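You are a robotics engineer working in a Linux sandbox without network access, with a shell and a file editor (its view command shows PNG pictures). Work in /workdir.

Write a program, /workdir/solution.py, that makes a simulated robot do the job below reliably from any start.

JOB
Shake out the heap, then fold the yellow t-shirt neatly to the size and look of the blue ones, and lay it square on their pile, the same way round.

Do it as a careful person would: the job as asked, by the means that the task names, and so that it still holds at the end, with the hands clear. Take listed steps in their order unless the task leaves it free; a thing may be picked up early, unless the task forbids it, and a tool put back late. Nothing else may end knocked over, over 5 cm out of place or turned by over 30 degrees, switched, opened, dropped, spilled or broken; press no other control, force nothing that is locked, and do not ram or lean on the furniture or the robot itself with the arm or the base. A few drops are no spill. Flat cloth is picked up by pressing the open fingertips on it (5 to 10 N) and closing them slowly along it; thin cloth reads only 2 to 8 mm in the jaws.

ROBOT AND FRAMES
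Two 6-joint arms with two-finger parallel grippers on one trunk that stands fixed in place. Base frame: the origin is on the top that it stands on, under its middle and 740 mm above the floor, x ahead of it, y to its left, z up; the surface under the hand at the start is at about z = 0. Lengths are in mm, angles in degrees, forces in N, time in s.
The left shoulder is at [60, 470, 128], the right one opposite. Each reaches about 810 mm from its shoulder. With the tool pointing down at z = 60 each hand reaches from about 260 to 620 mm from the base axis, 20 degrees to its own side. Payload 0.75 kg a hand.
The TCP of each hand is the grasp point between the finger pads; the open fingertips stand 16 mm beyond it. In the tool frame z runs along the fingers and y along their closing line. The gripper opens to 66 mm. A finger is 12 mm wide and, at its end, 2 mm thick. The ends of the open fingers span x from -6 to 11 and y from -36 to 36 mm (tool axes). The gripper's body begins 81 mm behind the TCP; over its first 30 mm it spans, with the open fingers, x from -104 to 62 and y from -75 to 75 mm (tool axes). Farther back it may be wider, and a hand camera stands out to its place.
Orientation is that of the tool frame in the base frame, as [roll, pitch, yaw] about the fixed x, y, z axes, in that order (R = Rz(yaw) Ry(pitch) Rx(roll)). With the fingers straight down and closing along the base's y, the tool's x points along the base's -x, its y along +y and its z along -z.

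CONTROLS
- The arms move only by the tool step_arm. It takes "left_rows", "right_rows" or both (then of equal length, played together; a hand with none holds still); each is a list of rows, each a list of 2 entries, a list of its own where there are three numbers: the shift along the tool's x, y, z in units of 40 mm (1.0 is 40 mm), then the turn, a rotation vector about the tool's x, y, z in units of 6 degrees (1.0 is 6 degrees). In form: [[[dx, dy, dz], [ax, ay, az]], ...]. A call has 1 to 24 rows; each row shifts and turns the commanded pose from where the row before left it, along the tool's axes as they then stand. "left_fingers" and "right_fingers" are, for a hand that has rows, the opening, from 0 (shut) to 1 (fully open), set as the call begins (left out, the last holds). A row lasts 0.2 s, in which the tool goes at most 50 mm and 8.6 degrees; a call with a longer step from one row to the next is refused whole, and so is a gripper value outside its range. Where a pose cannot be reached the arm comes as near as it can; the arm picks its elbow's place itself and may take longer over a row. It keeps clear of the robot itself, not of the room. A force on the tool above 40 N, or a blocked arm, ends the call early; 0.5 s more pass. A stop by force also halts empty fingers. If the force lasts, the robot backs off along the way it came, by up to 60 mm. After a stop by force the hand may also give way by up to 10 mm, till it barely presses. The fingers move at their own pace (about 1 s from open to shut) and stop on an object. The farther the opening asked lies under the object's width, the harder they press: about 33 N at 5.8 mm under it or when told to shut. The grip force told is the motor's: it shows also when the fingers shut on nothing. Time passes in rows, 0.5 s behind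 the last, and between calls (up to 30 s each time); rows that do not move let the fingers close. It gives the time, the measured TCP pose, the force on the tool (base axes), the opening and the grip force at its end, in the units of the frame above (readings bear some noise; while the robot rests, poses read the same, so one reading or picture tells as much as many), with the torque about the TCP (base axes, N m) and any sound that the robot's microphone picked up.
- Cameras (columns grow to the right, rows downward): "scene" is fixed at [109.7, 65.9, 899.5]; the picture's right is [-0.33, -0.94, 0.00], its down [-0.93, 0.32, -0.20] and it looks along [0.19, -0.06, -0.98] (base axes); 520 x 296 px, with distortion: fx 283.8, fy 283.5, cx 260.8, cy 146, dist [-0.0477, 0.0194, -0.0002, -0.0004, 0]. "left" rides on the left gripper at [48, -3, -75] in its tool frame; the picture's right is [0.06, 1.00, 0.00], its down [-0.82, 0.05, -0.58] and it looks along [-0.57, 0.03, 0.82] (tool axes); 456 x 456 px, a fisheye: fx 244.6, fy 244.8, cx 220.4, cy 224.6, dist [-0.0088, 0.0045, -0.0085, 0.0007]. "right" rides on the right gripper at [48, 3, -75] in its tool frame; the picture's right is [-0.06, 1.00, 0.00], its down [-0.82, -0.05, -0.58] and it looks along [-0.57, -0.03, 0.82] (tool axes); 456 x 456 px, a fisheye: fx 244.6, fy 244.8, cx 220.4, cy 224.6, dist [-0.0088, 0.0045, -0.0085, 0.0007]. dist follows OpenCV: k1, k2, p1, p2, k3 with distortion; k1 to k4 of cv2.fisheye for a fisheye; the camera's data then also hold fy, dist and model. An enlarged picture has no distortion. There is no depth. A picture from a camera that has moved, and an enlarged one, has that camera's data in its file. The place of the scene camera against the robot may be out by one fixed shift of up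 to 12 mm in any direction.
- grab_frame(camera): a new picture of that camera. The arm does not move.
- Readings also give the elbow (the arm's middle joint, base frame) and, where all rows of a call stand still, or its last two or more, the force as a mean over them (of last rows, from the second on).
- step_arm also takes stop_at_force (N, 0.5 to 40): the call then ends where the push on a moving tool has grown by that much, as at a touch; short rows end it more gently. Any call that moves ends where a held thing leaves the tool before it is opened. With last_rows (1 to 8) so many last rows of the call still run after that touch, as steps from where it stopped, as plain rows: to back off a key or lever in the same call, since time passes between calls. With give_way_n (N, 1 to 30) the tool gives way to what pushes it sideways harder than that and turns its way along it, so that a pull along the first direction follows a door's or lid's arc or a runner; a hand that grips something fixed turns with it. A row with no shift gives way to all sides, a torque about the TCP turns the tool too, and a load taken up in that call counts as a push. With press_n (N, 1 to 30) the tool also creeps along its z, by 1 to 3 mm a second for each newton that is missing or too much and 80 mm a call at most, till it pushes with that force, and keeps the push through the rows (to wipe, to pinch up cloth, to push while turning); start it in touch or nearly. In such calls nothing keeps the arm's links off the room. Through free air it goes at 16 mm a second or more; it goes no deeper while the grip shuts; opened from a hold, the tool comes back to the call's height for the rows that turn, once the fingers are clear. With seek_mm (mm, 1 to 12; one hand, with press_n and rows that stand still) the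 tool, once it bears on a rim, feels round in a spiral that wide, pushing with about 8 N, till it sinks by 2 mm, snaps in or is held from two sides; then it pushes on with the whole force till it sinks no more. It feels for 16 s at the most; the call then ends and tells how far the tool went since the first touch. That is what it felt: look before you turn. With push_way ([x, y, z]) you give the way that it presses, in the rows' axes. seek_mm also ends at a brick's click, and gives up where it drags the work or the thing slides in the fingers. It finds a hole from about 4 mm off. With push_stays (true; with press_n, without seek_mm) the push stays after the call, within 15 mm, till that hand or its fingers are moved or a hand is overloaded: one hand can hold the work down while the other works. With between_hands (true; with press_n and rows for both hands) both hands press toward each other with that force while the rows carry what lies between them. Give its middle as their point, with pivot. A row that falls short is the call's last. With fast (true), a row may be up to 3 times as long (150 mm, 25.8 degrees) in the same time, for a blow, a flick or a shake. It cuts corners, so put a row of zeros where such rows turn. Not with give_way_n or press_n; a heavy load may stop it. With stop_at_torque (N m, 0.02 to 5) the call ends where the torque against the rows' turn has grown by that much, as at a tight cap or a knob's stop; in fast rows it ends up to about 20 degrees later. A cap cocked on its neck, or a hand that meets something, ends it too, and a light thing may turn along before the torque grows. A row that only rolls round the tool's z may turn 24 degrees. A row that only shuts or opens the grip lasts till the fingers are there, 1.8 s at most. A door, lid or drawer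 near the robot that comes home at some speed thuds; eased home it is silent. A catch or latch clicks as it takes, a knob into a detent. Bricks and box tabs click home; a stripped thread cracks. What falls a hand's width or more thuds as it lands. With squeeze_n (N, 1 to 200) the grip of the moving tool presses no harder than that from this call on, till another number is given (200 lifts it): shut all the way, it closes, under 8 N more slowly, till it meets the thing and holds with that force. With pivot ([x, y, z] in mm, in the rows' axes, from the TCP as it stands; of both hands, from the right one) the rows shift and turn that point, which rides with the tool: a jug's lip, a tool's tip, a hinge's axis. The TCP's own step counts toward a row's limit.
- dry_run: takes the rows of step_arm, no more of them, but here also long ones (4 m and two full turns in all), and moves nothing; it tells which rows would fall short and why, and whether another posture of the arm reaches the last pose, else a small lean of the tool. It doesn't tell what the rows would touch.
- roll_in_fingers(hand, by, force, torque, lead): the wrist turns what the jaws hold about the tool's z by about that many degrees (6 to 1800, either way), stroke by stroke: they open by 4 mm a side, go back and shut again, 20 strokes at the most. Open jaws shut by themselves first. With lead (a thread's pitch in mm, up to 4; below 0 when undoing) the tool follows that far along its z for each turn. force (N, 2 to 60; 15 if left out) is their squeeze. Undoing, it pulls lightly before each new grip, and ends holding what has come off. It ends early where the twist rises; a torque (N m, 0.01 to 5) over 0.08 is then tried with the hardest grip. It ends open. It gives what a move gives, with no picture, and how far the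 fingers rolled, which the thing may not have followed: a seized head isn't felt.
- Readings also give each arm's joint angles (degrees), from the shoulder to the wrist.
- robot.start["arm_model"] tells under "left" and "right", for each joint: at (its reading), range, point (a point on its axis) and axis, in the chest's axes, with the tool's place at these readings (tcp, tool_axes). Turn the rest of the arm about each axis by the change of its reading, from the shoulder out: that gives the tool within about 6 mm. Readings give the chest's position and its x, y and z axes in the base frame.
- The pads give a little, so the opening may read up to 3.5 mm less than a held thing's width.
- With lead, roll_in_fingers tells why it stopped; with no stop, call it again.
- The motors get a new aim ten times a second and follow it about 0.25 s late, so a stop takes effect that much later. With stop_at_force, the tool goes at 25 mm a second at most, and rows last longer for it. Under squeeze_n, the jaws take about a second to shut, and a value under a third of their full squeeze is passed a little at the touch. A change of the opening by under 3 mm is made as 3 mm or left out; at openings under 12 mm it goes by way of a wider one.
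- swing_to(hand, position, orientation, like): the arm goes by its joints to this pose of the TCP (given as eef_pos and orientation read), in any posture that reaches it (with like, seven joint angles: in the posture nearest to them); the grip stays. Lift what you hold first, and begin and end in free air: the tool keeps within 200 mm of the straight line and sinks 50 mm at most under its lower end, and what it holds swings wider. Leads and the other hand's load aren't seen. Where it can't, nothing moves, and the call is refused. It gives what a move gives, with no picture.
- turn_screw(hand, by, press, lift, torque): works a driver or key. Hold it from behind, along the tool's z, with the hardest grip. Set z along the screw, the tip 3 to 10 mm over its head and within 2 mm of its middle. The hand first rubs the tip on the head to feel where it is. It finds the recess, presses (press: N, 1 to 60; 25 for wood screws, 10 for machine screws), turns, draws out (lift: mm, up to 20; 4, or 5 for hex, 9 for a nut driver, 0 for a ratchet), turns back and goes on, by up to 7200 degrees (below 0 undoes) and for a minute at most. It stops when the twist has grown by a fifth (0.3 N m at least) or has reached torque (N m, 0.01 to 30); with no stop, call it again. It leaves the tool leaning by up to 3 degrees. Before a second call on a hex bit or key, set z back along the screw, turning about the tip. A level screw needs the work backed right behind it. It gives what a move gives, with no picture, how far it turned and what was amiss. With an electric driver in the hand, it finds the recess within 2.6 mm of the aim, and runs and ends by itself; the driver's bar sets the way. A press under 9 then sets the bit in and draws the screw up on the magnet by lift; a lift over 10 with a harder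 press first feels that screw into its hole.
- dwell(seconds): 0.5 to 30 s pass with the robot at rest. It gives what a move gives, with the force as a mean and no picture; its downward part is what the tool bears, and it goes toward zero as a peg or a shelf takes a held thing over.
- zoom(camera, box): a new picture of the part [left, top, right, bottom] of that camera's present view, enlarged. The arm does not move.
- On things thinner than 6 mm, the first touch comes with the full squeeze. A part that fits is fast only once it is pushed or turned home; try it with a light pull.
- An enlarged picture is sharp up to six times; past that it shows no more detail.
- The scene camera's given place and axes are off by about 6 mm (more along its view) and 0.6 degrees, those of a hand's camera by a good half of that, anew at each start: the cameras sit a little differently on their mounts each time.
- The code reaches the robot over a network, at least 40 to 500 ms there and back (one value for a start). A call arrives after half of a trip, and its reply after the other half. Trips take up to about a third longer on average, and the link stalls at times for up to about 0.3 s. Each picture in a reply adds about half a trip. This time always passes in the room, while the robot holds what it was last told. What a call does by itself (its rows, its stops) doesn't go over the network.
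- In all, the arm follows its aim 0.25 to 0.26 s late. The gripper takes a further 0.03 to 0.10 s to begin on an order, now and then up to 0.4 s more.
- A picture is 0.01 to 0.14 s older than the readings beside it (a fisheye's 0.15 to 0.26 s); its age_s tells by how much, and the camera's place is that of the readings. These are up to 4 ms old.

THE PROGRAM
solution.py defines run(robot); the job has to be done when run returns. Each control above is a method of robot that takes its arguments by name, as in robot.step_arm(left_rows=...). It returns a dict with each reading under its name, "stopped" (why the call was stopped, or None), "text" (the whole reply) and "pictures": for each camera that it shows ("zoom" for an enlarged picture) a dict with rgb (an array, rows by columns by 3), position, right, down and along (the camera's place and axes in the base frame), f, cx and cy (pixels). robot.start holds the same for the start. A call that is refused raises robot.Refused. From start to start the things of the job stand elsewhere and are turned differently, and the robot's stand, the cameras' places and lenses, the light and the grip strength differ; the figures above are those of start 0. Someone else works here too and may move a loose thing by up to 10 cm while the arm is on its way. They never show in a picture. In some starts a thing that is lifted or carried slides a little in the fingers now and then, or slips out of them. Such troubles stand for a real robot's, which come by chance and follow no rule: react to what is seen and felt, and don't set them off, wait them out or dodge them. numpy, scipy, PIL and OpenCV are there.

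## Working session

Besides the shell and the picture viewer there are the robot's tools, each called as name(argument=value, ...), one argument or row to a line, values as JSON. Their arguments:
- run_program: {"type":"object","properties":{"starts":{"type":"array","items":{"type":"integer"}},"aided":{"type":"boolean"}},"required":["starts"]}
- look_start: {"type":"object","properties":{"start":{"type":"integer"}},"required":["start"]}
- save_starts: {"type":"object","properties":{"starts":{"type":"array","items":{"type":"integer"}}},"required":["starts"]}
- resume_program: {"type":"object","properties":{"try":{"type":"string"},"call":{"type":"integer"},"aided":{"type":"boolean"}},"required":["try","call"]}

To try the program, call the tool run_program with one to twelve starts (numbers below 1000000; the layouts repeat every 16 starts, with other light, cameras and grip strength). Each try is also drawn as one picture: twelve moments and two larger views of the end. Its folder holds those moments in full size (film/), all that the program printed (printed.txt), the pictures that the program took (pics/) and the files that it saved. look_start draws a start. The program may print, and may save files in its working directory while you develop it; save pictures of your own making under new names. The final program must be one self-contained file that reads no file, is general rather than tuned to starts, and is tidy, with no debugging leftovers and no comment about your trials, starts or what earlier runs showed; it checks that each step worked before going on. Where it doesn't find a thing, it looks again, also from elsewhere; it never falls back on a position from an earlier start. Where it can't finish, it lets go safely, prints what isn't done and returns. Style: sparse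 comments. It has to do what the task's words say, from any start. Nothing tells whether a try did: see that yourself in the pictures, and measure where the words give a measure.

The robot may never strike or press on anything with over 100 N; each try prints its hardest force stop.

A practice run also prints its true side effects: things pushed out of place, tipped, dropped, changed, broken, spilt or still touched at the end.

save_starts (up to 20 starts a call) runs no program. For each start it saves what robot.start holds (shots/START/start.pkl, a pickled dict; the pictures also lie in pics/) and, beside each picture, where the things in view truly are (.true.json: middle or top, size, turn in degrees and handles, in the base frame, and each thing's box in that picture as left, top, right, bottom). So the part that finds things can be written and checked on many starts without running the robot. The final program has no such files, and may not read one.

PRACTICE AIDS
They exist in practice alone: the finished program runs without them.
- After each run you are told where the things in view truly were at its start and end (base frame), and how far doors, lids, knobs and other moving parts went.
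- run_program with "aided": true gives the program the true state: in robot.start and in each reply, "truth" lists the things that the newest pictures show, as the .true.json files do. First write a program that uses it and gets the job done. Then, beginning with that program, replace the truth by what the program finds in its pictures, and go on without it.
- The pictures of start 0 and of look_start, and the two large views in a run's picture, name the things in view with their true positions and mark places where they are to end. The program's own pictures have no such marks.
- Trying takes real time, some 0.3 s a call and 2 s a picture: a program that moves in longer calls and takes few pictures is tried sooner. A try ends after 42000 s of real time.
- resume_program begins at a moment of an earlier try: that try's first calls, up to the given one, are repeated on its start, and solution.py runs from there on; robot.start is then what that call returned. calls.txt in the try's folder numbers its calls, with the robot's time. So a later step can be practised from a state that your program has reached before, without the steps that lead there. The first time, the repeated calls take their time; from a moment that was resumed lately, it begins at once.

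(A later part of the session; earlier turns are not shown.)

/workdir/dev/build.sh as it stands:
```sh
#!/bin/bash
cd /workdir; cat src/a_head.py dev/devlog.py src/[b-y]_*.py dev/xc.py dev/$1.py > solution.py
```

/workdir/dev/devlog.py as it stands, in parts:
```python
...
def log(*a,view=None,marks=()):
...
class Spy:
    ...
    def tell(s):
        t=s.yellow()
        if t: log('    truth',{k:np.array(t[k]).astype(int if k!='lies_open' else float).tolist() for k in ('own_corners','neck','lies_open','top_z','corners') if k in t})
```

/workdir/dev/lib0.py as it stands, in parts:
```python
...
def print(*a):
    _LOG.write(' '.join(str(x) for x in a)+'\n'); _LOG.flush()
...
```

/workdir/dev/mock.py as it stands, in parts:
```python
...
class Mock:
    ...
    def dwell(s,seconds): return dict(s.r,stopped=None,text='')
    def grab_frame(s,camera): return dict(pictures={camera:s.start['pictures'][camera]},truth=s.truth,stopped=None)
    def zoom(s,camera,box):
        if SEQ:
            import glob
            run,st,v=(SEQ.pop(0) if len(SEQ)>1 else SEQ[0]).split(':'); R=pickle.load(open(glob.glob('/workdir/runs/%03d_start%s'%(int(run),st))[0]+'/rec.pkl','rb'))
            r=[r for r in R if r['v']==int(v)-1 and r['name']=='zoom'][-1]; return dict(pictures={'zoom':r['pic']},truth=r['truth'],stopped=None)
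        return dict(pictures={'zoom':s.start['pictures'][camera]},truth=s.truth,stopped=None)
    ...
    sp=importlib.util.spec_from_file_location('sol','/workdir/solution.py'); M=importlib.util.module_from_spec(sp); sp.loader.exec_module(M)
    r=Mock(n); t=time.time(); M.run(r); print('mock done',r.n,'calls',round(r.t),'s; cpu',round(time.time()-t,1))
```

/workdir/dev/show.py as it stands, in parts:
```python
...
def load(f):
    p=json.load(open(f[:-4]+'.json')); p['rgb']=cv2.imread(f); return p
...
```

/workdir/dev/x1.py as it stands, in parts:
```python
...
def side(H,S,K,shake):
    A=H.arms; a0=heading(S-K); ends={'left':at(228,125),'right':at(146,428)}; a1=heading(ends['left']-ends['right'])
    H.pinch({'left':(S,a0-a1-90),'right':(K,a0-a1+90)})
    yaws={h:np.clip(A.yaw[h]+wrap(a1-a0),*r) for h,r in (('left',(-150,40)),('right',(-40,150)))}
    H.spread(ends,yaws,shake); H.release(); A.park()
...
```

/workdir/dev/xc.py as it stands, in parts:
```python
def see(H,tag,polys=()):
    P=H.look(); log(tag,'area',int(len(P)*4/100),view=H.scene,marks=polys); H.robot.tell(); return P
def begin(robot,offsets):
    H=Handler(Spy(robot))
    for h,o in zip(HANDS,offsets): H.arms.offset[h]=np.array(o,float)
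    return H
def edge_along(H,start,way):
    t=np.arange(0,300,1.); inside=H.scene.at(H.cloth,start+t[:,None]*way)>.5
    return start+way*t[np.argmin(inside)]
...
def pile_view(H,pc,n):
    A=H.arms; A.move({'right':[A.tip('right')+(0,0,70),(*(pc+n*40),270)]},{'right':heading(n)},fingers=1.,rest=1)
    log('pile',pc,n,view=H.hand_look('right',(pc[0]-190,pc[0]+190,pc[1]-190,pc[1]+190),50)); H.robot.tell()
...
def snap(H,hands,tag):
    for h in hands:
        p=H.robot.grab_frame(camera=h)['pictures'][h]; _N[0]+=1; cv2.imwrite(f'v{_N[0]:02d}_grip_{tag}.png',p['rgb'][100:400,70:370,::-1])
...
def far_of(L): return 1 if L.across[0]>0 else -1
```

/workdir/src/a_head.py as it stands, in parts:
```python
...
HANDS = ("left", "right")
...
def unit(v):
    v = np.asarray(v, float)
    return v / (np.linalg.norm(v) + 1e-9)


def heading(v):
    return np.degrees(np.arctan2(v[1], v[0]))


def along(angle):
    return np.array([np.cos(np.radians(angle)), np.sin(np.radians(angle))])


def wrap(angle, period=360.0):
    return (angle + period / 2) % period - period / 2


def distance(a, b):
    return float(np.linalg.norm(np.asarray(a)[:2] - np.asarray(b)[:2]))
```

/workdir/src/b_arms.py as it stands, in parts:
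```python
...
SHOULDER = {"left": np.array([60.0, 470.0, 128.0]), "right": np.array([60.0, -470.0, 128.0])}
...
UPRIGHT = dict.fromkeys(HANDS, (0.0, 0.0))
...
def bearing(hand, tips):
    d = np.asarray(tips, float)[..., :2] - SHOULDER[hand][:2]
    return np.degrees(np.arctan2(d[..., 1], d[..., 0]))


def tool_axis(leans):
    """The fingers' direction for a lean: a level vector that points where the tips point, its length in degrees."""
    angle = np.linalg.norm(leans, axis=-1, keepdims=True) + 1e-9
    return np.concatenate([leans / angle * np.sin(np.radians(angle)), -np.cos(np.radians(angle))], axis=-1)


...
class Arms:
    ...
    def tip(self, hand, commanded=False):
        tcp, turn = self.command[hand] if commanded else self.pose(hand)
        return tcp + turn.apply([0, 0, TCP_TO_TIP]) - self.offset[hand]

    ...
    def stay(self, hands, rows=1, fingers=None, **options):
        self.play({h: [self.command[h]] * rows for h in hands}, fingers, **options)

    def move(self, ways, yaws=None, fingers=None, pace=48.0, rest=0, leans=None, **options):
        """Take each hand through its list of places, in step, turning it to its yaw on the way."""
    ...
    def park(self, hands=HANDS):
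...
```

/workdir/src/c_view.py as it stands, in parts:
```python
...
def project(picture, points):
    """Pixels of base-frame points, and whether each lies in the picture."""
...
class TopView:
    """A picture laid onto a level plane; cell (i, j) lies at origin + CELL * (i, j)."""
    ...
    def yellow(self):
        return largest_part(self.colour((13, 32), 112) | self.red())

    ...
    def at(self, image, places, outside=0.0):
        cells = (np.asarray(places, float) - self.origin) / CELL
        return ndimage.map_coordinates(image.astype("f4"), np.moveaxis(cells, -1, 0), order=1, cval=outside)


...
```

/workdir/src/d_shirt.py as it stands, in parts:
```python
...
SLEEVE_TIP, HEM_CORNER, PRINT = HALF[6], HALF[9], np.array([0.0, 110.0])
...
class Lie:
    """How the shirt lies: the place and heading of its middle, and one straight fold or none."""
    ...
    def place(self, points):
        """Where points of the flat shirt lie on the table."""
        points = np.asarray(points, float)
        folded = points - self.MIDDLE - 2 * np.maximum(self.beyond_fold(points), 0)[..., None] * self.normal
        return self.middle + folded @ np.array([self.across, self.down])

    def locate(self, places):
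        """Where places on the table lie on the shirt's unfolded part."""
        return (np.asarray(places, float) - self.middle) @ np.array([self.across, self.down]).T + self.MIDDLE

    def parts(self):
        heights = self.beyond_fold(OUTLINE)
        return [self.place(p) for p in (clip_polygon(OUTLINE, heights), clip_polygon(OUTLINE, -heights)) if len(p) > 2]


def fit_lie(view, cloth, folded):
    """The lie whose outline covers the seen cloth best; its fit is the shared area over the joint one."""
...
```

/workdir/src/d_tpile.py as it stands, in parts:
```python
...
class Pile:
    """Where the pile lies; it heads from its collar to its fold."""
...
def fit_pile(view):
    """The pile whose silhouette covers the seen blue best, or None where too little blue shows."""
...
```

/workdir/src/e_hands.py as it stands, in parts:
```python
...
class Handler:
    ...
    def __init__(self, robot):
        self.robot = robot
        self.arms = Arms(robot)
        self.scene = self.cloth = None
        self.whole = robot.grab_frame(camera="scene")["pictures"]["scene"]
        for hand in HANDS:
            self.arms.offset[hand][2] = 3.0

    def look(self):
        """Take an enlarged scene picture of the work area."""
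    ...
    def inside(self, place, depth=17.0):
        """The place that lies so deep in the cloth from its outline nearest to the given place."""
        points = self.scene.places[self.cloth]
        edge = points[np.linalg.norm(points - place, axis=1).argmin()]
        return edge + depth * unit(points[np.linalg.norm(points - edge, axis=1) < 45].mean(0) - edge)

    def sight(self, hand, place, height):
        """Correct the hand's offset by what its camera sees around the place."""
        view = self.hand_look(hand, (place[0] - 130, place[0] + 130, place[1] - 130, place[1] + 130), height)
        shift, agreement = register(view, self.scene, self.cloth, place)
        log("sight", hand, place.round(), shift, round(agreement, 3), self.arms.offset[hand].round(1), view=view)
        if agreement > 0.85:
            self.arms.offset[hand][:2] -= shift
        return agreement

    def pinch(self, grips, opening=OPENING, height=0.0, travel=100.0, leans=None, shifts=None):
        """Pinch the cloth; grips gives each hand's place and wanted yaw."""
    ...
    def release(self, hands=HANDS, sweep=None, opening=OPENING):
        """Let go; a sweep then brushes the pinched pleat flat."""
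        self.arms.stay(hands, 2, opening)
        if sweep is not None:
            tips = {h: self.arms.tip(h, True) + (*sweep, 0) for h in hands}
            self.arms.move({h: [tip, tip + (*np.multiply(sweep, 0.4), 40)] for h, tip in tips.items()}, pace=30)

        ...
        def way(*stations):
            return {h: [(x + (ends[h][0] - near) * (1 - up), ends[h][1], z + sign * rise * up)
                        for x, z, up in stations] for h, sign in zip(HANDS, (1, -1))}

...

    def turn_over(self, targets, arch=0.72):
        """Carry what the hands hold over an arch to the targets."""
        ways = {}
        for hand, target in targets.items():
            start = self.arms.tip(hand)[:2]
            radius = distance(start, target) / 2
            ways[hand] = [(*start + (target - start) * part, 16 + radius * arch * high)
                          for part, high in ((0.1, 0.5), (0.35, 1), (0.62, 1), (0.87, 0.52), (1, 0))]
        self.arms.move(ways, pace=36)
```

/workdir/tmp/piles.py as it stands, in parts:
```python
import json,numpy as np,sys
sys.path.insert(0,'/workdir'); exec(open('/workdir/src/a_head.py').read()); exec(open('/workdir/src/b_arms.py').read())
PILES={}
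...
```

View /workdir/tmp/m.png

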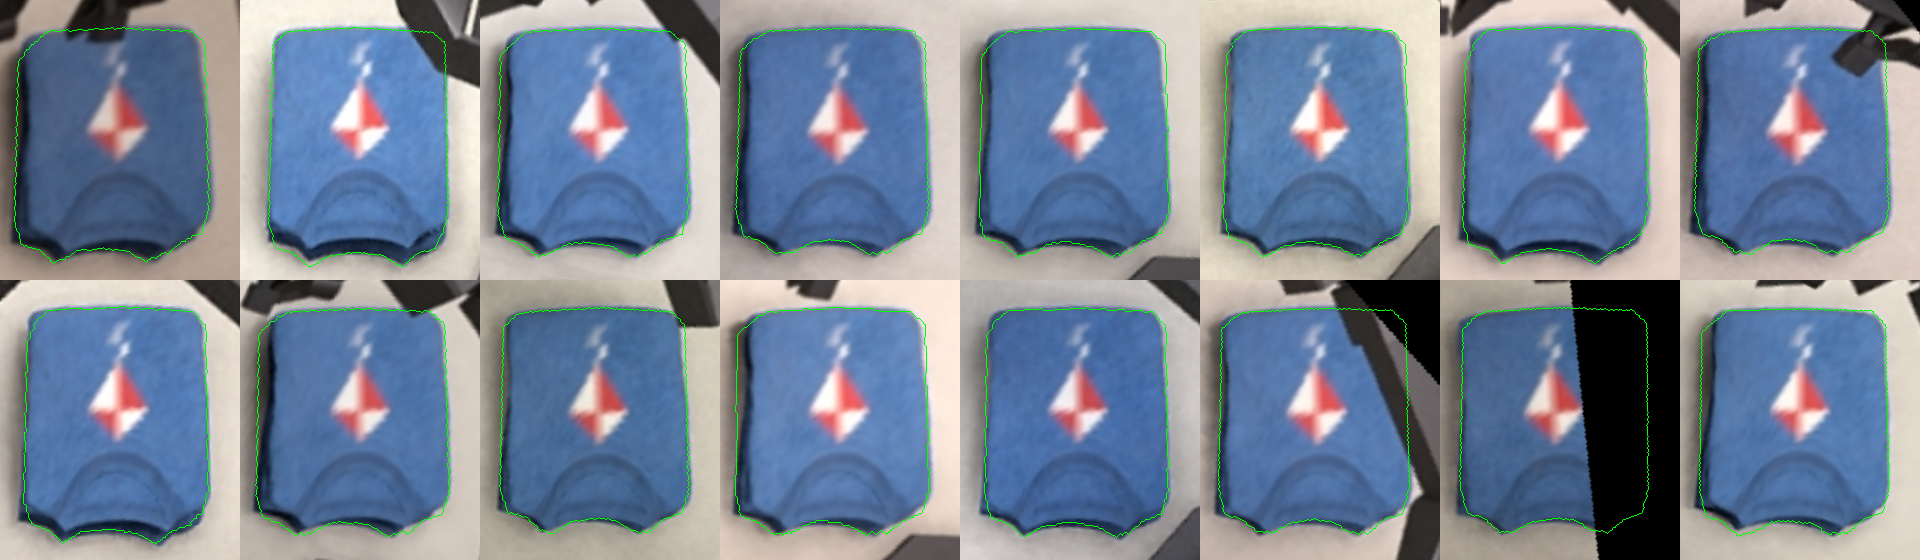

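```bash
cd /workdir; python3 - <<'E'
p='src/e_hands.py'; s=open(p).read()
s=s.replace('''    def turn_over(self, targets, arch=0.72):
        """Carry what the hands hold over an arch to the targets."""''','''    def turn_over(self, targets, twists, arch):
        """Carry what the hands hold over an arch to the targets; twisting them lets the held edges turn over too."""''')
s=s.replace("self.arms.move(ways, pace=36)","self.arms.move(ways, {h: self.arms.yaw[h] + twists[h] for h in targets}, pace=36)")
s=s.replace('''    def sight(self''','''    def edge_along(self, start, way):
        """Where a line from a place in the cloth first leaves it."""
        steps = np.arange(300.0)
        return start + way * steps[np.argmin(self.scene.at(self.cloth, start + np.outer(steps, way)) > 0.5)]

    def sight(self''')
open(p,'w').write(s)
p='src/b_arms.py'; s=open(p).read()
s=s.replace('''def tool_axis(''','''def free_yaw(hand, place, angle):
    """The angle as a yaw within the wrist's range at that place."""
    return float(bearing(hand, place) + wrap(angle - bearing(hand, place)))


def tool_axis(''')
open(p,'w').write(s)
E
cat > dev/x8.py <<'E'
def flap_lie(H,tag):
    H.look(); L=fit_lie(H.scene,H.cloth,True); log(tag,L.values.round(1),round(L.fit,3),view=H.scene,marks=L.parts()); H.robot.tell(); return L
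def side_fold(H,L,W=186):
    A=H.arms; sg=far_of(L); u=L.across*sg; v=L.down; a=heading(u); m=-.61*u+.79*v
    near=[-sg*L.locate(edge_along(H,L.place([0,t]),-u))[0] for t in (70,400)]; E=np.clip(W-np.array(near),80,106); log('near',near,E)
    p0,p1=(L.middle+u*e+v*(t-220) for e,t in zip(E,(70,400))); nn=along(heading(p1-p0)+90); nn=nn*np.sign(nn@u)
    t=H.inside(L.place(SLEEVE_TIP*(sg,1)),0); S=edge_along(H,t-24*(.79*u+.61*v)+m*20,-m)+m*2; K=edge_along(H,L.place([sg*100,420]),u)-u*2
    sh={'left':m*14,'right':-u*14}
    H.pinch({'left':(S,heading(m)+90),'right':(K,a+90)},opening=.45,shifts=sh)
    to=lambda p:p-nn*(2*((p-p0)@nn)-12)
    H.turn_over({'left':to(S+sh['left'])+nn*8,'right':to(K+sh['right'])},{'left':-104,'right':0},arch=.85)
    H.arms.stay(HANDS,2,.35); sw={'left':-.61*u-.79*v,'right':-u}
    A.move({h:[A.tip(h,True)+(*sw[h]*25,0),A.tip(h,True)+(*sw[h]*35,40)] for h in HANDS},pace=30); A.park(); see(H,'side')
def hem_fold(H,L,F=228):
    A=H.arms; v=L.down; sg=far_of(L); u=L.across*sg; q=L.locate(H.scene.places[H.cloth]); top=q[:,1].min()
    lo,hi=np.percentile(sg*q[q[:,1]>370,0],[1,99]); log('strip',[np.percentile(q[abs(q[:,1]-t)<20,0],[1,99]).round() for t in (60,220,400)],top,q[:,1].max())
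    mid=np.mean(np.percentile(sg*q[abs(q[:,1]-80)<30,0],[1,99])); G={}; sh={}
    for h,w,k in (('left',hi,1),('right',lo,-1)):
        p=edge_along(H,L.place([sg*(w-k*25),350]),v)-v*18; G[h]=edge_along(H,p,u*k)-u*k*7; sh[h]=-u*k*16
    a=heading(-v); H.pinch({h:(G[h],a) for h in HANDS},opening=.52,leans={'left':v*24-u*8,'right':-v*20+u*8},shifts=sh,height=3)
    half=distance(G['left'],G['right'])/2-16
    H.turn_over({h:L.place([sg*(mid+k*half),2*(top+F)-L.locate(G[h])[1]+28]) for h,k in zip(HANDS,(1,-1))},{'left':-165,'right':160},arch=.9); H.look(); log('held',view=H.scene)
    A.stay(HANDS,2,.4); A.move({h:[A.tip(h,True)+(*u*k*20,2),A.tip(h,True)+(*u*k*28,50)] for h,k in zip(HANDS,(1,-1))},pace=30)
    A.move({'left':[(330,380,150)],'right':[(190,20,150)]}); A.park(); see(H,'half')
def find_pile(H):
    V=TopView(H.robot.grab_frame(camera='scene')['pictures']['scene'],PILE_AREA,34.); P=fit_pile(V)
    log('pile',P.middle.round(),round(P.angle),round(P.fit,3),round(P.share_seen,2),[(np.round(t['centre']),t['yaw']-90) for t in H.robot.truth if 'blue' in t['name']],view=V,marks=[P.place(PILE_OUTLINE)]); return P
def slide_pile(H,P,shift):
    A=H.arms; way=P.side*np.sign(shift); face=P.middle-way*90; start=face-way*34; end=face+way*abs(shift); x,y,z=A.tip('right')
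    A.move({'right':[(x,y,max(z,130)),(*start,130),(*start,95)]},{'right':free_yaw('right',(start+end)/2,heading(-way))},1.,leans={'right':way*28})
    A.move({'right':[(*start,15),(*end,15),(*end-way*25,15),(*end-way*45,120)]},pace=24)
def carry(H,L,P):
    A=H.arms; v=L.down; u=L.across*far_of(L); H.look(); q=L.locate(H.scene.places[H.cloth]); log('pack',np.percentile(q[:,0],[1,99]),q[:,1].min(),q[:,1].max())
    end=q[:,1].max(); Lp=end-q[:,1].min(); side=np.percentile(far_of(L)*q[abs(q[:,1]-end+35)<15,0],[1,99]); w=(side[1]-side[0])/2-20
    G={h:edge_along(H,L.place([far_of(L)*(side.mean()+k*w),end-60]),v)-v*12 for h,k in zip(HANDS,(-1,1))}
    a=heading(u); H.pinch({h:(G[h],a) for h in HANDS},opening=.8,height=10,leans={'left':u*26-v*4,'right':-u*8-v*12},shifts={h:-v*26 for h in HANDS}); snap(H,HANDS,'fold')
    c=(G['left']+G['right'])/2-v*26; w-=3
    def both(stations): return {h:[(*(p+along(t+90)*k*w),z) for p,t,z in stations] for h,k in zip(HANDS,(1,-1))}
    def leans(t): return {'left':along(t-90)*30,'right':along(t+90)*6}
    t0=heading(-v); t1=t0+wrap(P.angle-t0); top=PILE_HEIGHT+Lp; S=P.place((-Lp/2-50,0))
    A.move(both([(c-v*25,t0,80),(c-v*70,t0,170),(c-v*90,t0,top+10)]),leans=leans(t0),pace=40)
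    c=c-v*90; A.move(both([(c+(S-c)*k+(70*np.sin(np.pi*k),0),t0+(t1-t0)*k,top+15) for k in np.linspace(0,1,8)[1:]]),{h:t1-90 for h in HANDS},leans=leans(t1),pace=36,rest=2)
    snap(H,HANDS,'hang')
    A.move(both([(P.place((s,0)),t1,z) for s,z in ((-Lp/2-5,top-8),(-58,top-52),(5,160),(60,106),(Lp/2-20,68))]),pace=26); H.robot.grab_frame(camera='scene'); H.robot.tell()
    H.release(sweep=P.ahead*25,opening=.45); A.move({'left':[A.tip('left',True)+(-10,45,35),(300,150,200)],'right':[A.tip('right',True)+(0,-20,60),(330,-420,200)]},leans=UPRIGHT); A.park()
def judge(H,P,tag):
    u,v,_=project(H.whole,[(*P.place((i*170,j*150)),40) for i in (-1,1) for j in (-1,1)]); r,c=H.whole['rgb'].shape[:2]
    V=TopView(H.robot.zoom(camera='scene',box=np.clip([u.min(),v.min(),u.max(),v.max()],0,[c,r]*2).astype(int).tolist())['pictures']['zoom'],(P.middle[0]-170,P.middle[0]+170,P.middle[1]-170,P.middle[1]+170),50.)
    q=P.locate(V.places[V.yellow()]); log(tag,q.min(0).round(),q.max(0).round(),[(np.round(t['centre']),t['yaw']-90) for t in H.robot.truth if 'blue' in t['name']],view=V,marks=[P.place(PILE_OUTLINE)]); H.robot.tell()
def run(robot):
    H=begin(robot,[(0,3,3.9),(9,-5,2.6)]); A=H.arms
    L=flap_lie(H,'one'); side_fold(H,L); L=Lie(*L.values[:3]); hem_fold(H,L); P=find_pile(H)
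    s=next(s for s in range(0,300,5) if max(distance(P.place((a,70+s)),SHOULDER['left']) for a in (-160,100))<740); log('shift',s)
    slide_pile(H,P,s); A.park(); Q=find_pile(H); carry(H,L,Q); judge(H,Q,'laid')
    slide_pile(H,Q,Q.locate(P.middle)[1]); A.park(); judge(H,P,'end'); pile_view(H,P.middle+P.ahead*40,P.ahead); A.park()
E
dev/build.sh x8; python3 - <<'E'
p='/workdir/dev/mock.py'; s=open(p).read()
if 'M.register' not in s:
    s=s.replace("    r=Mock(n); t=","    M.register=lambda *a:(np.zeros(2),1.0)\n    r=Mock(n); t=")
    s=s.replace("    def grab_frame(s,camera): return","    def grab_frame(s,camera):\n        if camera=='scene' and os.environ.get('SCENE'):\n            run,k=os.environ['SCENE'].split(':'); r=[r for r in pickle.load(open(run+'/rec.pkl','rb')) if r['n']==int(k)][0]; return dict(pictures={camera:r['pic']},truth=r['truth'],stopped=None)\n        return")
open(p,'w').write(s)
E
SCENE=/workdir/runs/021_start12:1 python3 dev/mock.py 12 21:12:1 21:12:4 21:12:4 21:12:8 2>&1 | tail -30;  cut -c1-170 tmp/mock_start12/log.txt | grep -v truth
```

```text
Traceback (most recent call last):
  File "/workdir/dev/mock.py", line 43, in <module>
    r=Mock(n); t=time.time(); M.run(r); print('mock done',r.n,'calls',round(r.t),'s; cpu',round(time.time()-t,1))
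                              ~~~~~^^^
  File "/workdir/solution.py", line 686, in run
    slide_pile(H,P,s); A.park(); Q=find_pile(H); carry(H,L,Q); judge(H,Q,'laid')
                                                 ~~~~~^^^^^^^
  File "/workdir/solution.py", line 676, in carry
    A.move(both([(P.place((s,0)),t1,z) for s,z in ((-Lp/2-5,top-8),(-58,top-52),(5,160),(60,106),(Lp/2-20,68))]),pace=26); H.robot.grab_frame(camera='scene'); H.robot.tell()
    ~~~~~~^^^^^^^^^^^^^^^^^^^^^^^^^^^^^^^^^^^^^^^^^^^^^^^^^^^^^^^^^^^^^^^^^^^^^^^^^^^^^^^^^^^^^^^^^^^^^^^^^^^^^^^^^^^^^^^
  File "/workdir/solution.py", line 189, in move
    raise Setback(f"the {hand} hand cannot reach {way[-1].round()}")
sol.Setback: the left hand cannot reach [ 426. -346.   70.]
<v01> one [ 2.313e+02  4.920e+01  2.688e+02 -2.000e-01  9.370e+01] 0.968
near [np.float64(98.00000000000004), np.float64(100.99999999999993)] [88. 85.]
  [3 t=3.1 +0] 12r  L[481 160  54] F[0 0 0] w29.7 g0.1 R[ 390 -139   53] F[0 0 0] w29.7 g0.0 
<v02> sight left [466. 169.] [0. 0.] 1.0 [0.  3.  3.9]
<v03> sight right [ 381. -154.] [0. 0.] 1.0 [ 9.  -5.   2.6]
  [6 t=4.2 +0] 2r  L[466 172  29] F[0 0 0] w29.7 g0.1 R[ 390 -159   28] F[0 0 0] w29.7 g0.0 
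  [7 t=5.7 +0] 4r P L[466 172  16] F[ 0  0 11] w29.7 g0.1 R[ 390 -159   16] F[ 0  0 11] w29.7 g0.0 
  [8 t=7.2 +0] 4r  L[457 161  14] F[0 0 0] w3.5 g0.1 R[ 376 -159   14] F[0 0 0] w3.5 g0.0 
  [9 t=10.5 +0] 13r  L[206 169  34] F[0 0 0] w3.5 g0.1 R[ 278 -156   33] F[0 0 0] w3.5 g0.0 
  [10 t=11.6 +0] 2r  L[206 169  34] F[0 0 0] w23.099999999999998 g0.1 R[ 278 -156   33] F[0 0 0] w23.099999999999998 g0.0 
  [11 t=12.9 +0] 3r  L[185 197  74] F[0 0 0] w23.099999999999998 g0.1 R[ 243 -155   73] F[0 0 0] w23.099999999999998 g0.0 
  [12 t=16.4 +0] 14r  L[270 503 188] F[0 0 0] w23.099999999999998 g0.1 R[ 279 -505  227] F[0 0 0] w23.099999999999998 g0.0 
<v04> side area 717
strip [array([-57., 104.]), array([-69.,  93.]), array([-80.,  91.])] -1.738211272685703 444.88195487150335
  [14 t=20.5 +0] 17r  L[ 307 -128   53] F[0 0 0] w34.32 g0.1 R[ 148 -143   53] F[0 0 0] w34.32 g0.0 
<v05> sight left [ 304. -158.] [0. 0.] 1.0 [0. 3. 2.]
<v06> sight right [ 141. -153.] [0. 0.] 1.0 [ 9.  -5.   1.3]
  [17 t=21.6 +0] 2r  L[ 306 -147   25] F[0 0 0] w34.32 g0.1 R[ 148 -163   26] F[0 0 0] w34.32 g0.0 
  [18 t=23.1 +0] 4r P L[ 306 -147   16] F[ 0  0 11] w34.32 g0.1 R[ 148 -163   16] F[ 0  0 11] w34.32 g0.0 
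  [19 t=24.6 +0] 4r  L[ 290 -147   14] F[0 0 0] w3.5 g0.1 R[ 164 -164   14] F[0 0 0] w3.5 g0.0 
  [20 t=29.5 +0] 21r  L[281 223  32] F[0 0 0] w3.5 g0.1 R[154 202  31] F[0 0 0] w3.5 g0.0 
<v07> held
  [22 t=30.6 +0] 2r  L[281 223  32] F[0 0 0] w26.400000000000002 g0.1 R[154 202  31] F[0 0 0] w26.400000000000002 g0.0 
  [23 t=31.9 +0] 3r  L[309 223  82] F[0 0 0] w26.400000000000002 g0.1 R[126 202  81] F[0 0 0] w26.400000000000002 g0.0 
  [24 t=33.8 +0] 6r  L[332 389 166] F[0 0 0] w26.400000000000002 g0.1 R[197  10 166] F[0 0 0] w26.400000000000002 g0.0 
  [25 t=39.3 +0] 24r  L[275 495 186] F[0 0 0] w26.400000000000002 g0.1 R[ 273 -467  223] F[0 0 0] w26.400000000000002 g0.0 
  [26 t=40.4 +0] 2r  L[270 503 188] F[0 0 0] w26.400000000000002 g0.1 R[ 279 -505  227] F[0 0 0] w26.400000000000002 g0.0 
<v08> half area 377
<v09> pile [ 314. -380.] -18 0.964 0.96 [(array([ 323., -369.,   31.]), -18.0), (array([ 313., -370.,   10.]), -21.0)]
shift 235
  [29 t=44.7 +0] 18r  R[ 282 -510  110] F[0 0 0] w66.0 g0.0 
  [30 t=49.4 +0] 20r  R[ 352 -297  135] F[0 0 0] w66.0 g0.0 
  [31 t=53.7 +0] 18r  R[ 279 -505  227] F[0 0 0] w66.0 g0.0 
<v10> pile [ 314. -380.] -18 0.964 0.96 [(array([ 323., -369.,   31.]), -18.0), (array([ 313., -370.,   10.]), -21.0)]
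pack [-67.9184108  101.04673109] -21.945561304695303 211.95128769269536
  [34 t=57.4 +0] 15r  L[161  76  60] F[0 0 0] w52.800000000000004 g0.1 R[313  63  61] F[0 0 0] w52.800000000000004 g0.0 
<v11> sight left [148.  74.] [0. 0.] 1.0 [0. 3. 2.]
<v12> sight right [282.  72.] [0. 0.] 1.0 [ 9.  -5.   1.3]
  [37 t=58.5 +0] 2r  L[141  76  28] F[0 0 0] w52.800000000000004 g0.1 R[293  64  28] F[0 0 0] w52.800000000000004 g0.0 
  [38 t=60.0 +0] 4r P L[141  76  16] F[ 0  0 11] w52.800000000000004 g0.1 R[293  64  16] F[ 0  0 11] w52.800000000000004 g0.0 
  [39 t=61.5 +0] 4r  L[141 102  14] F[0 0 0] w3.5 g0.1 R[294  90  14] F[0 0 0] w3.5 g0.0 
  [42 t=63.8 +0] 8r  L[145 194 302] F[0 0 0] w3.5 g0.1 R[287 170 296] F[0 0 0] w3.5 g0.0 
  [43 t=69.1 +0] 23r  L[ 176 -248  298] F[0 0 0] w3.5 g0.1 R[ 156 -384  308] F[0 0 0] w3.5 g0.0 
```

```bash
cd /workdir; python3 - <<'E'
p='dev/x8.py'; s=open(p).read()
a=s.index('def slide_pile'); b=s.index('def carry')
s=s[:a]+'''def slide_pile(H,P,shift):
    A=H.arms; way=unit(shift); inward=P.side*np.sign(way@P.side); face=P.middle-way*90/(way@inward); start=face-way*34; end=face+shift; x,y,z=A.tip('right')
    A.move({'right':[(x,y,max(z,130)),(*start,130),(*start,95)]},{'right':free_yaw('right',(start+end)/2,heading(-inward))},1.,leans={'right':inward*28})
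    A.move({'right':[(*start,15),(*end,15),(*end-way*25,15),(*end-way*45,120)]},pace=24)
'''+s[b:]
s=s.replace('''    s=next(s for s in range(0,300,5) if max(distance(P.place((a,70+s)),SHOULDER['left']) for a in (-160,100))<740); log('shift',s)
    slide_pile(H,P,s); A.park(); Q=find_pile(H);''','''    way=along(P.angle+90+np.clip(wrap(108-P.angle-90),-20,20)); s=next(s for s in range(0,300,5) if max(distance(P.place((a,70))+way*s,SHOULDER['left']) for a in (-160,100))<745); log('shift',s)
    slide_pile(H,P,s*way); A.park(); Q=find_pile(H) if 'mock' not in os.getcwd() else Pile(*P.middle+s*way,P.angle);''')
s=s.replace("slide_pile(H,Q,Q.locate(P.middle)[1])","slide_pile(H,Q,P.middle-Q.middle)")
open(p,'w').write(s)
E
dev/build.sh x8; SCENE=/workdir/runs/021_start12:1 python3 dev/mock.py 12 21:12:1 21:12:4 21:12:4 21:12:8 2>&1 | tail -30;  cut -c1-170 tmp/mock_start12/log.txt | grep -v truth | tail -26
```

```text
mock done 37 calls 94 s; cpu 1.0
shift 170
  [29 t=44.7 +0] 18r  R[ 325 -522  110] F[0 0 0] w66.0 g0.0 
  [30 t=49.0 +0] 18r  R[ 320 -363  135] F[0 0 0] w66.0 g0.0 
  [31 t=53.3 +0] 18r  R[ 279 -505  227] F[0 0 0] w66.0 g0.0 
pack [-67.9184108  101.04673109] -21.945561304695303 211.95128769269536
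  [33 t=57.0 +0] 15r  L[161  76  60] F[0 0 0] w52.800000000000004 g0.1 R[313  63  61] F[0 0 0] w52.800000000000004 g0.0 
<v10> sight left [148.  74.] [0. 0.] 1.0 [0. 3. 2.]
<v11> sight right [282.  72.] [0. 0.] 1.0 [ 9.  -5.   1.3]
  [36 t=58.1 +0] 2r  L[141  76  28] F[0 0 0] w52.800000000000004 g0.1 R[293  64  28] F[0 0 0] w52.800000000000004 g0.0 
  [37 t=59.6 +0] 4r P L[141  76  16] F[ 0  0 11] w52.800000000000004 g0.1 R[293  64  16] F[ 0  0 11] w52.800000000000004 g0.0 
  [38 t=61.1 +0] 4r  L[141 102  14] F[0 0 0] w3.5 g0.1 R[294  90  14] F[0 0 0] w3.5 g0.0 
  [41 t=63.4 +0] 8r  L[145 194 302] F[0 0 0] w3.5 g0.1 R[287 170 296] F[0 0 0] w3.5 g0.0 
  [42 t=67.7 +0] 18r  L[172 -86 306] F[0 0 0] w3.5 g0.1 R[ 139 -225  308] F[0 0 0] w3.5 g0.0 
  [45 t=71.2 +0] 14r  L[ 420 -163   79] F[0 0 0] w3.5 g0.1 R[ 389 -307   85] F[0 0 0] w3.5 g0.0 
  [47 t=72.3 +0] 2r  L[ 420 -163   79] F[0 0 0] w29.7 g0.1 R[ 389 -307   85] F[0 0 0] w29.7 g0.0 
  [48 t=73.6 +0] 3r  L[ 451 -173  116] F[0 0 0] w29.7 g0.1 R[ 423 -318  125] F[0 0 0] w29.7 g0.0 
  [49 t=76.5 +0] 11r  L[300 153 218] F[0 0 0] w29.7 g0.1 R[ 339 -425  217] F[0 0 0] w29.7 g0.0 
  [50 t=80.6 +0] 17r  L[270 503 188] F[0 0 0] w29.7 g0.1 R[ 279 -505  227] F[0 0 0] w29.7 g0.0 
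<v16> laid [  43. -146.] [  56. -134.] [(array([ 323., -369.,   31.]), -18.0), (array([ 313., -370.,   10.]), -21.0)]
  [52 t=83.3 +0] 10r  R[316 -78 110] F[0 0 0] w66.0 g0.0 
  [53 t=87.6 +0] 18r  R[ 321 -237  135] F[0 0 0] w66.0 g0.0 
  [54 t=89.7 +0] 7r  R[ 279 -505  227] F[0 0 0] w66.0 g0.0 
<v17> end [  4. -13.] [34.  7.] [(array([ 323., -369.,   31.]), -18.0), (array([ 313., -370.,   10.]), -21.0)]
  [56 t=91.8 +0] 7r  R[ 399 -410  287] F[0 0 0] w66.0 g0.0 
<v18> pile [ 352.1798864  -392.15845562] [ 0.95006356 -0.31205646]
  [58 t=93.7 +0] 6r  R[ 279 -505  227] F[0 0 0] w66.0 g0.0 
```

resume_program(
  try="runs/018_start12",
  call=110,
  aided=true,
)

```text
start 12: the program crashed; ended at 323 s after 49 calls; force stops 0; side effects: done tee was pushed out of place; small tee is still touched; picture: runs/022_start12/film.png
truly, at the start (base frame, mm): yellow t-shirt middle [224.0, 17.0, 32.0], its own corners (two of the hem, then the upper outer ends) [[220.0, 96.0, 1.0], [228.0, 24.0, 1.0], [126.0, -32.0, 1.0], [301.0, 72.0, 1.0]], the middle of its top edge [202.0, -67.0, 5.0], 21% lying open; folded blue t-shirt middle [323.0, -369.0, 31.0], turned 72.0 degrees; folded blue t-shirt middle [313.0, -370.0, 10.0], turned 69.0 degrees
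truly, at the end (base frame, mm): yellow t-shirt middle [354.0, -261.0, 53.0], its own corners (two of the hem, then the upper outer ends) [[323.0, -333.0, 2.0], [406.0, -139.0, 18.0], [290.0, -243.0, 49.0], [336.0, -238.0, 43.0]], the middle of its top edge [220.0, -215.0, 38.0], 31% lying open; folded blue t-shirt middle [345.0, -233.0, 31.0], turned 63.0 degrees; folded blue t-shirt middle [337.0, -234.0, 10.0], turned 60.0 degrees
Traceback (most recent call last):
  File "solution.py", line 686, in run
    slide_pile(H,P,s*way); A.park(); Q=find_pile(H) if 'mock' not in os.getcwd() else Pile(*P.middle+s*way,P.angle); carry(H,L,Q); judge(H,Q,'laid')
                                                                                                                     ~~~~~^^^^^^^
  File "solution.py", line 677, in carry
    H.release(sweep=P.ahead*25,opening=.45); A.move({'left':[A.tip('left',True)+(-10,45,35),(300,150,200)],'right':[A.tip('right',True)+(0,-20,60),(330,-420,200)]},leans=UPRIGHT); A.park()
    ~~~~~~~~~^^^^^^^^^^^^^^^^^^^^^^^^^^^^^^
  File "solution.py", line 571, in release
    self.arms.move({h: [tip, tip + (*np.multiply(sweep, 0.4), 40)] for h, tip in tips.items()}, pace=30)
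    ~~~~~~~~~~~~~~^^^^^^^^^^^^^^^^^^^^^^^^^^^^^^^^^^^^^^^^^^^^^^^^^^^^^^^^^^^^^^^^^^^^^^^^^^^^^^^^^^^^^^
  File "solution.py", line 189, in move
    raise Setback(f"the {hand} hand cannot reach {way[-1].round()}")
<run_path>.Setback: the left hand cannot reach [ 482. -222.  112.]
```

```bash
cd /workdir; cut -c1-200 runs/022_start12/log.txt | grep -v sight; python3 dev/vs.py 22 all '^(?!.*(sight|one|grip_fold))' 400
```

```text
<v01> one [ 2.313e+02  4.920e+01  2.688e+02 -2.000e-01  9.370e+01] 0.968
    truth {'own_corners': [[387, -171, 2], [188, -162, 14], [282, 175, 12], [482, 168, 3]], 'neck': [244, 260, 2], 'lies_open': 0.78, 'top_z': 20, 'corners': [[482, 168, 3], [147, 251, 4], [127, -159,
near [np.float64(98.00000000000004), np.float64(100.99999999999993)] [88. 85.]
  [3 t=230.7 +2] 11r  L[482 162  56] F[0 0 2] w29.6 g0.1 R[ 396 -145   58] F[0 0 3] w30.0 g0.0 
  [6 t=233.3 +3] 2r  L[468 172  22] F[ 6 -4 -1] w29.6 g0.1 R[ 385 -159   26] F[4 3 0] w30.0 g0.2 
  [7 t=235.0 +14] 4r P L[470 170  20] F[ 2 -2  5] w29.6 g0.1 R[ 386 -158   20] F[1 1 2] w30.0 g0.0 
  [8 t=236.5 +25] 3r P L[471 169  19] F[ 3 -2  8] w29.6 g0.1 R[ 388 -158   18] F[ 0  0 11] w30.1 g0.4 
  [9 t=238.2 +35] 4r  L[467 162  19] F[1 2 8] w1.9 g32.2 R[ 382 -158   18] F[ 6  5 11] w2.0 g33.3 
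  [10 t=241.7 +61] 13r  L[210 168  34] F[ 1 -1  2] w1.8 g32.6 R[ 278 -161   29] F[2 1 3] w2.0 g33.3 
  [11 t=243.3 +30] 2r  L[209 170  32] F[ 1 -1  0] w22.8 g0.0 R[ 278 -161   29] F[1 0 2] w23.0 g0.0 
  [12 t=244.9 +24] 3r  L[187 200  65] F[ 2 -2 -1] w22.8 g0.1 R[ 242 -166   60] F[ 0  0 -4] w23.0 g0.1 
  [13 t=248.6 +4] 14r  L[268 502 185] F[-4 -1 -3] w22.8 g0.1 R[ 275 -507  218] F[-2  2 -3] w23.0 g0.0 
<v04> side area 787
    truth {'own_corners': [[268, -170, 10], [198, -164, 14], [284, 168, 10], [194, 166, 20]], 'neck': [252, 257, 2], 'lies_open': 0.52, 'top_z': 25, 'corners': [[338, 244, 4], [155, 249, 5], [137, -16
strip [array([-95.,  89.]), array([-92.,  88.]), array([-93.,  90.])] 5.836317366197534 444.62774918454306
  [15 t=253.5 +3] 17r  L[ 312 -127   43] F[-5 11  0] w33.8 g0.0 R[ 150 -149   48] F[0 0 4] w34.0 g0.1 
  [18 t=256.1 +9] 3r  L[ 323 -149   23] F[-6 10  5] w33.9 g0.2 R[ 148 -164   23] F[0 0 4] w34.0 g0.0 
  [19 t=257.8 +31] 4r P L[ 324 -152   24] F[-6 11  7] w34.0 g0.2 R[ 149 -163   18] F[-2 -3  9] w34.1 g0.3 
  [20 t=259.4 +45] 4r  L[ 316 -153   23] F[ 5 -8  9] w2.3 g33.1 R[ 163 -161   18] F[-5 -4 10] w3.7 g32.9 
  [21 t=264.5 +118] 21r  L[311 210  32] F[ 1 -1  2] w2.1 g33.0 R[186 181  26] F[ -2 -13   2] w3.4 g33.3 
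<v07> held
  [23 t=266.5 +43] 2r  L[312 210  31] F[1 0 2] w26.0 g0.0 R[184 182  24] F[ -2 -13   1] w26.4 g0.1 
  [24 t=268.0 +41] 3r  L[337 211  70] F[ 0 -1 -2] w26.1 g0.0 R[160 180  51] F[ 1 10 -2] w26.4 g0.0 
  [25 t=269.9 +12] 5r  L[335 392 159] F[ 0 -2 -3] w26.1 g0.1 R[206  11 151] F[2 8 0] w26.4 g0.0 
  [26 t=275.7 +3] 24r  L[278 496 182] F[4 0 2] w26.1 g0.1 R[ 272 -466  218] F[-4  1 -3] w26.4 g0.0 
  [27 t=277.0 +1] 2r  L[274 503 183] F[5 0 2] w26.1 g0.0 R[ 280 -505  224] F[-4  1 -3] w26.4 g0.0 
<v08> half area 457
    truth {'own_corners': [[307, 215, 12], [184, 210, 10], [279, 173, 8], [188, 170, 15]], 'neck': [246, 261, 2], 'lies_open': 0.31, 'top_z': 43, 'corners': [[328, 37, 17], [332, 252, 5], [149, 252, 5
<v09> pile [ 314. -379.] -19 0.963 0.96 [(array([ 323., -369.,   31.]), -18.0), (array([ 313., -370.,   10.]), -21.0)]
shift 170
  [30 t=282.8 +3] 18r  R[ 324 -523  108] F[-1 -1  2] w66.0 g0.0 
  [31 t=287.3 +4] 18r  R[ 319 -364  127] F[ 0  1 -4] w66.0 g0.1 
  [32 t=291.8 +3] 18r  R[ 278 -507  219] F[ 0  1 -4] w66.0 g0.0 
<v10> pile [ 330. -237.] -24 0.972 1.0 [(array([ 338., -230.,   31.]), -24.0), (array([ 330., -232.,   10.]), -27.0)]
pack [-100.32876911   95.92313951] 0.0071342363082465 246.11312848189144
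  [35 t=296.7 +2] 14r  L[170  47  58] F[1 0 4] w53.1 g0.1 R[349  32  58] F[1 1 3] w53.0 g0.0 
  [38 t=299.5 +17] 3r  L[146  42  25] F[ 0 -1  4] w53.1 g0.1 R[307  25  21] F[3 5 6] w53.4 g0.7 
  [39 t=301.2 +38] 4r P L[146  41  22] F[-1  0  8] w53.4 g0.9 R[307  25  21] F[ 0 -1  8] w53.4 g1.6 
  [40 t=302.9 +40] 4r  L[149  64  23] F[-1 -4 13] w6.2 g19.6 R[309  50  20] F[-4 -9  4] w5.7 g33.2 
  [43 t=306.5 +67] 8r  L[151 164 299] F[ 1  0 -4] w5.4 g33.2 R[303 138 288] F[ 6 12  4] w5.4 g33.2 
  [44 t=311.1 +107] 19r  L[202 -85 308] F[-2  1  0] w5.3 g32.7 R[ 137 -244  315] F[3 4 3] w5.0 g33.3 
  [47 t=316.2 +77] 15r  L[ 440 -195   71] F[-5  5  8] w5.2 g33.1 R[ 384 -353   81] F[-5  0  1] w5.0 g32.9 
    truth {'own_corners': [[324, -333, 2], [409, -139, 20], [290, -244, 49], [335, -238, 43]], 'neck': [219, -216, 38], 'lies_open': 0.31, 'top_z': 89, 'corners': [[466, -186, 42], [235, -161, 39], [2
  [49 t=322.8 +139] 2r  L[ 450 -192   77] F[ 1 -1  8] w28.4 g0.0 R[ 385 -353   80] F[-5 -1  0] w29.9 g0.2 
(804, 1920, 3)
```

View /workdir/tmp/m.png

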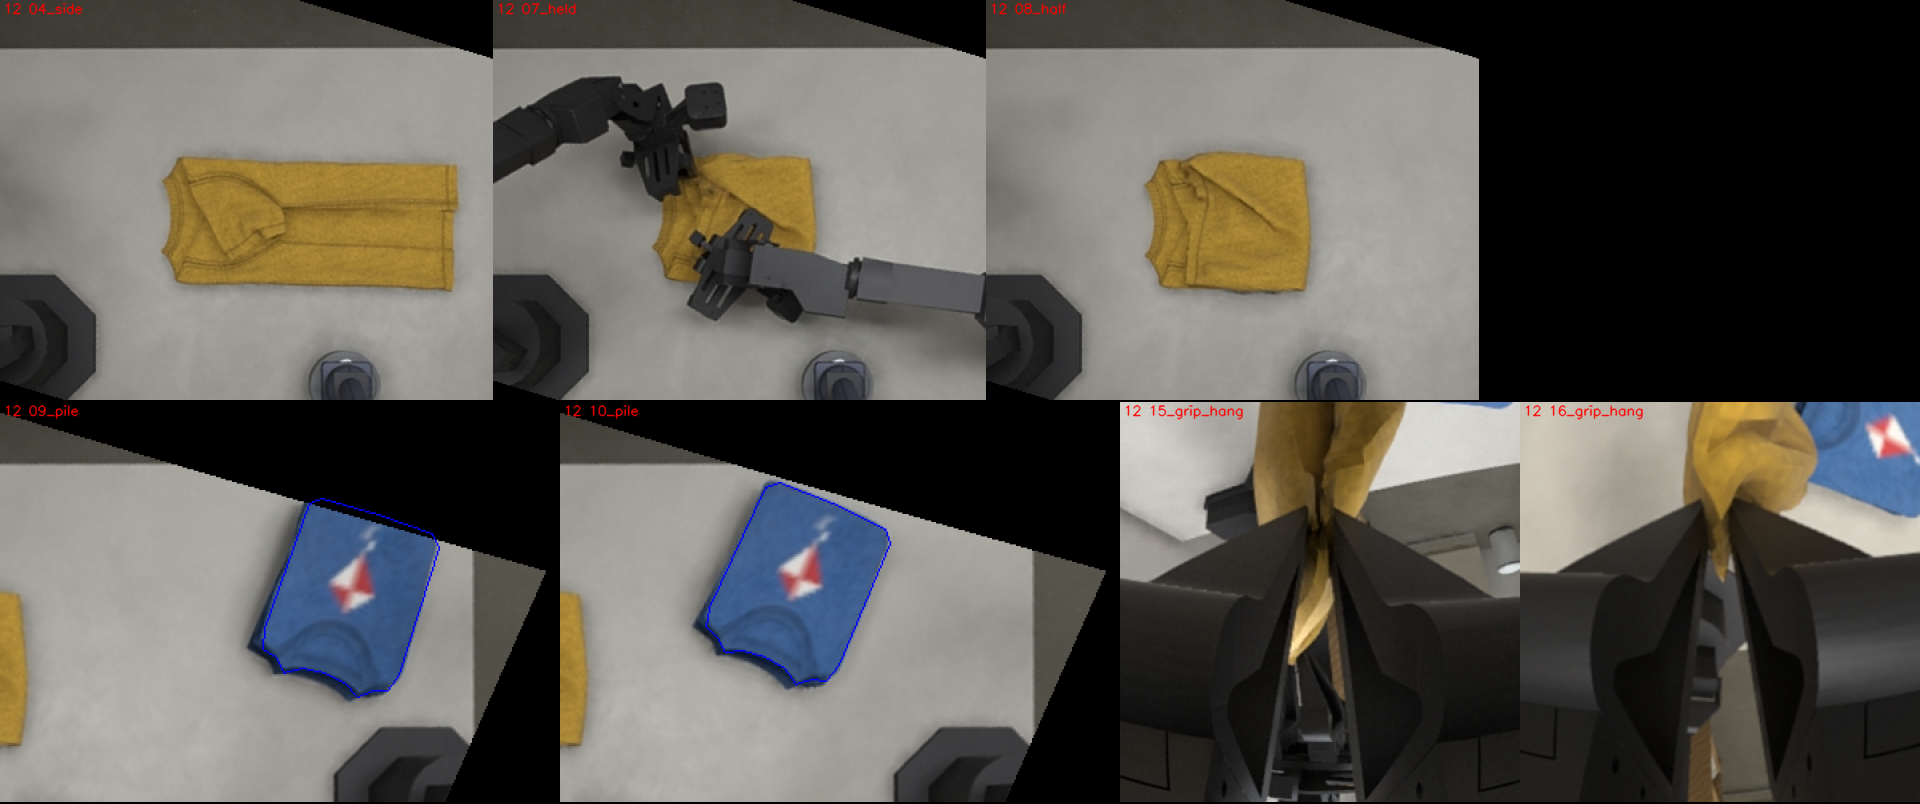

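```bash
cd /workdir; python3 - <<'E'
import pickle,numpy as np,cv2
R=pickle.load(open('runs/022_start12/rec.pkl','rb'))
g={r['n']:r for r in R}
for n in g:
    if n>35:
        t=[t for t in g[n]['truth'] if 'yellow' in t['name']][0]; print(n,np.round(t['own_corners']).tolist(),np.round(t['neck']).tolist())
def im(a,crop=None,h=560):
    if crop: a=a[crop[1]:crop[3],crop[0]:crop[2]]
    return cv2.resize(a,(int(a.shape[1]*h/a.shape[0]),h),interpolation=cv2.INTER_CUBIC)
f=cv2.imread('runs/022_start12/film.png')
a=np.hstack([im(g[45]['pic']['rgb'][...,::-1],(60,0,456,300)),im(g[46]['pic']['rgb'][...,::-1],(60,0,456,300))]); b=im(f[600:],None,480)
W=max(a.shape[1],b.shape[1]); cv2.imwrite('tmp/m.png',np.vstack([np.pad(x,((0,0),(0,W-x.shape[1]),(0,0))) for x in (a,b)]))
E
```

```text
36 [[307.0, 215.0, 12.0], [184.0, 210.0, 10.0], [279.0, 173.0, 8.0], [188.0, 170.0, 15.0]] [246.0, 261.0, 2.0]
37 [[307.0, 215.0, 12.0], [184.0, 210.0, 10.0], [279.0, 173.0, 8.0], [188.0, 170.0, 15.0]] [246.0, 261.0, 2.0]
41 [[316.0, 211.0, 16.0], [178.0, 207.0, 10.0], [278.0, 172.0, 9.0], [187.0, 170.0, 15.0]] [246.0, 260.0, 2.0]
42 [[316.0, 211.0, 16.0], [178.0, 207.0, 10.0], [278.0, 172.0, 9.0], [187.0, 170.0, 15.0]] [246.0, 260.0, 2.0]
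45 [[146.0, -269.0, 149.0], [238.0, -83.0, 134.0], [149.0, -187.0, 145.0], [174.0, -157.0, 143.0]] [143.0, -188.0, 73.0]
46 [[145.0, -269.0, 149.0], [239.0, -85.0, 134.0], [146.0, -186.0, 145.0], [173.0, -157.0, 143.0]] [139.0, -186.0, 73.0]
48 [[324.0, -333.0, 2.0], [409.0, -139.0, 20.0], [290.0, -244.0, 49.0], [335.0, -238.0, 43.0]] [219.0, -216.0, 38.0]
```

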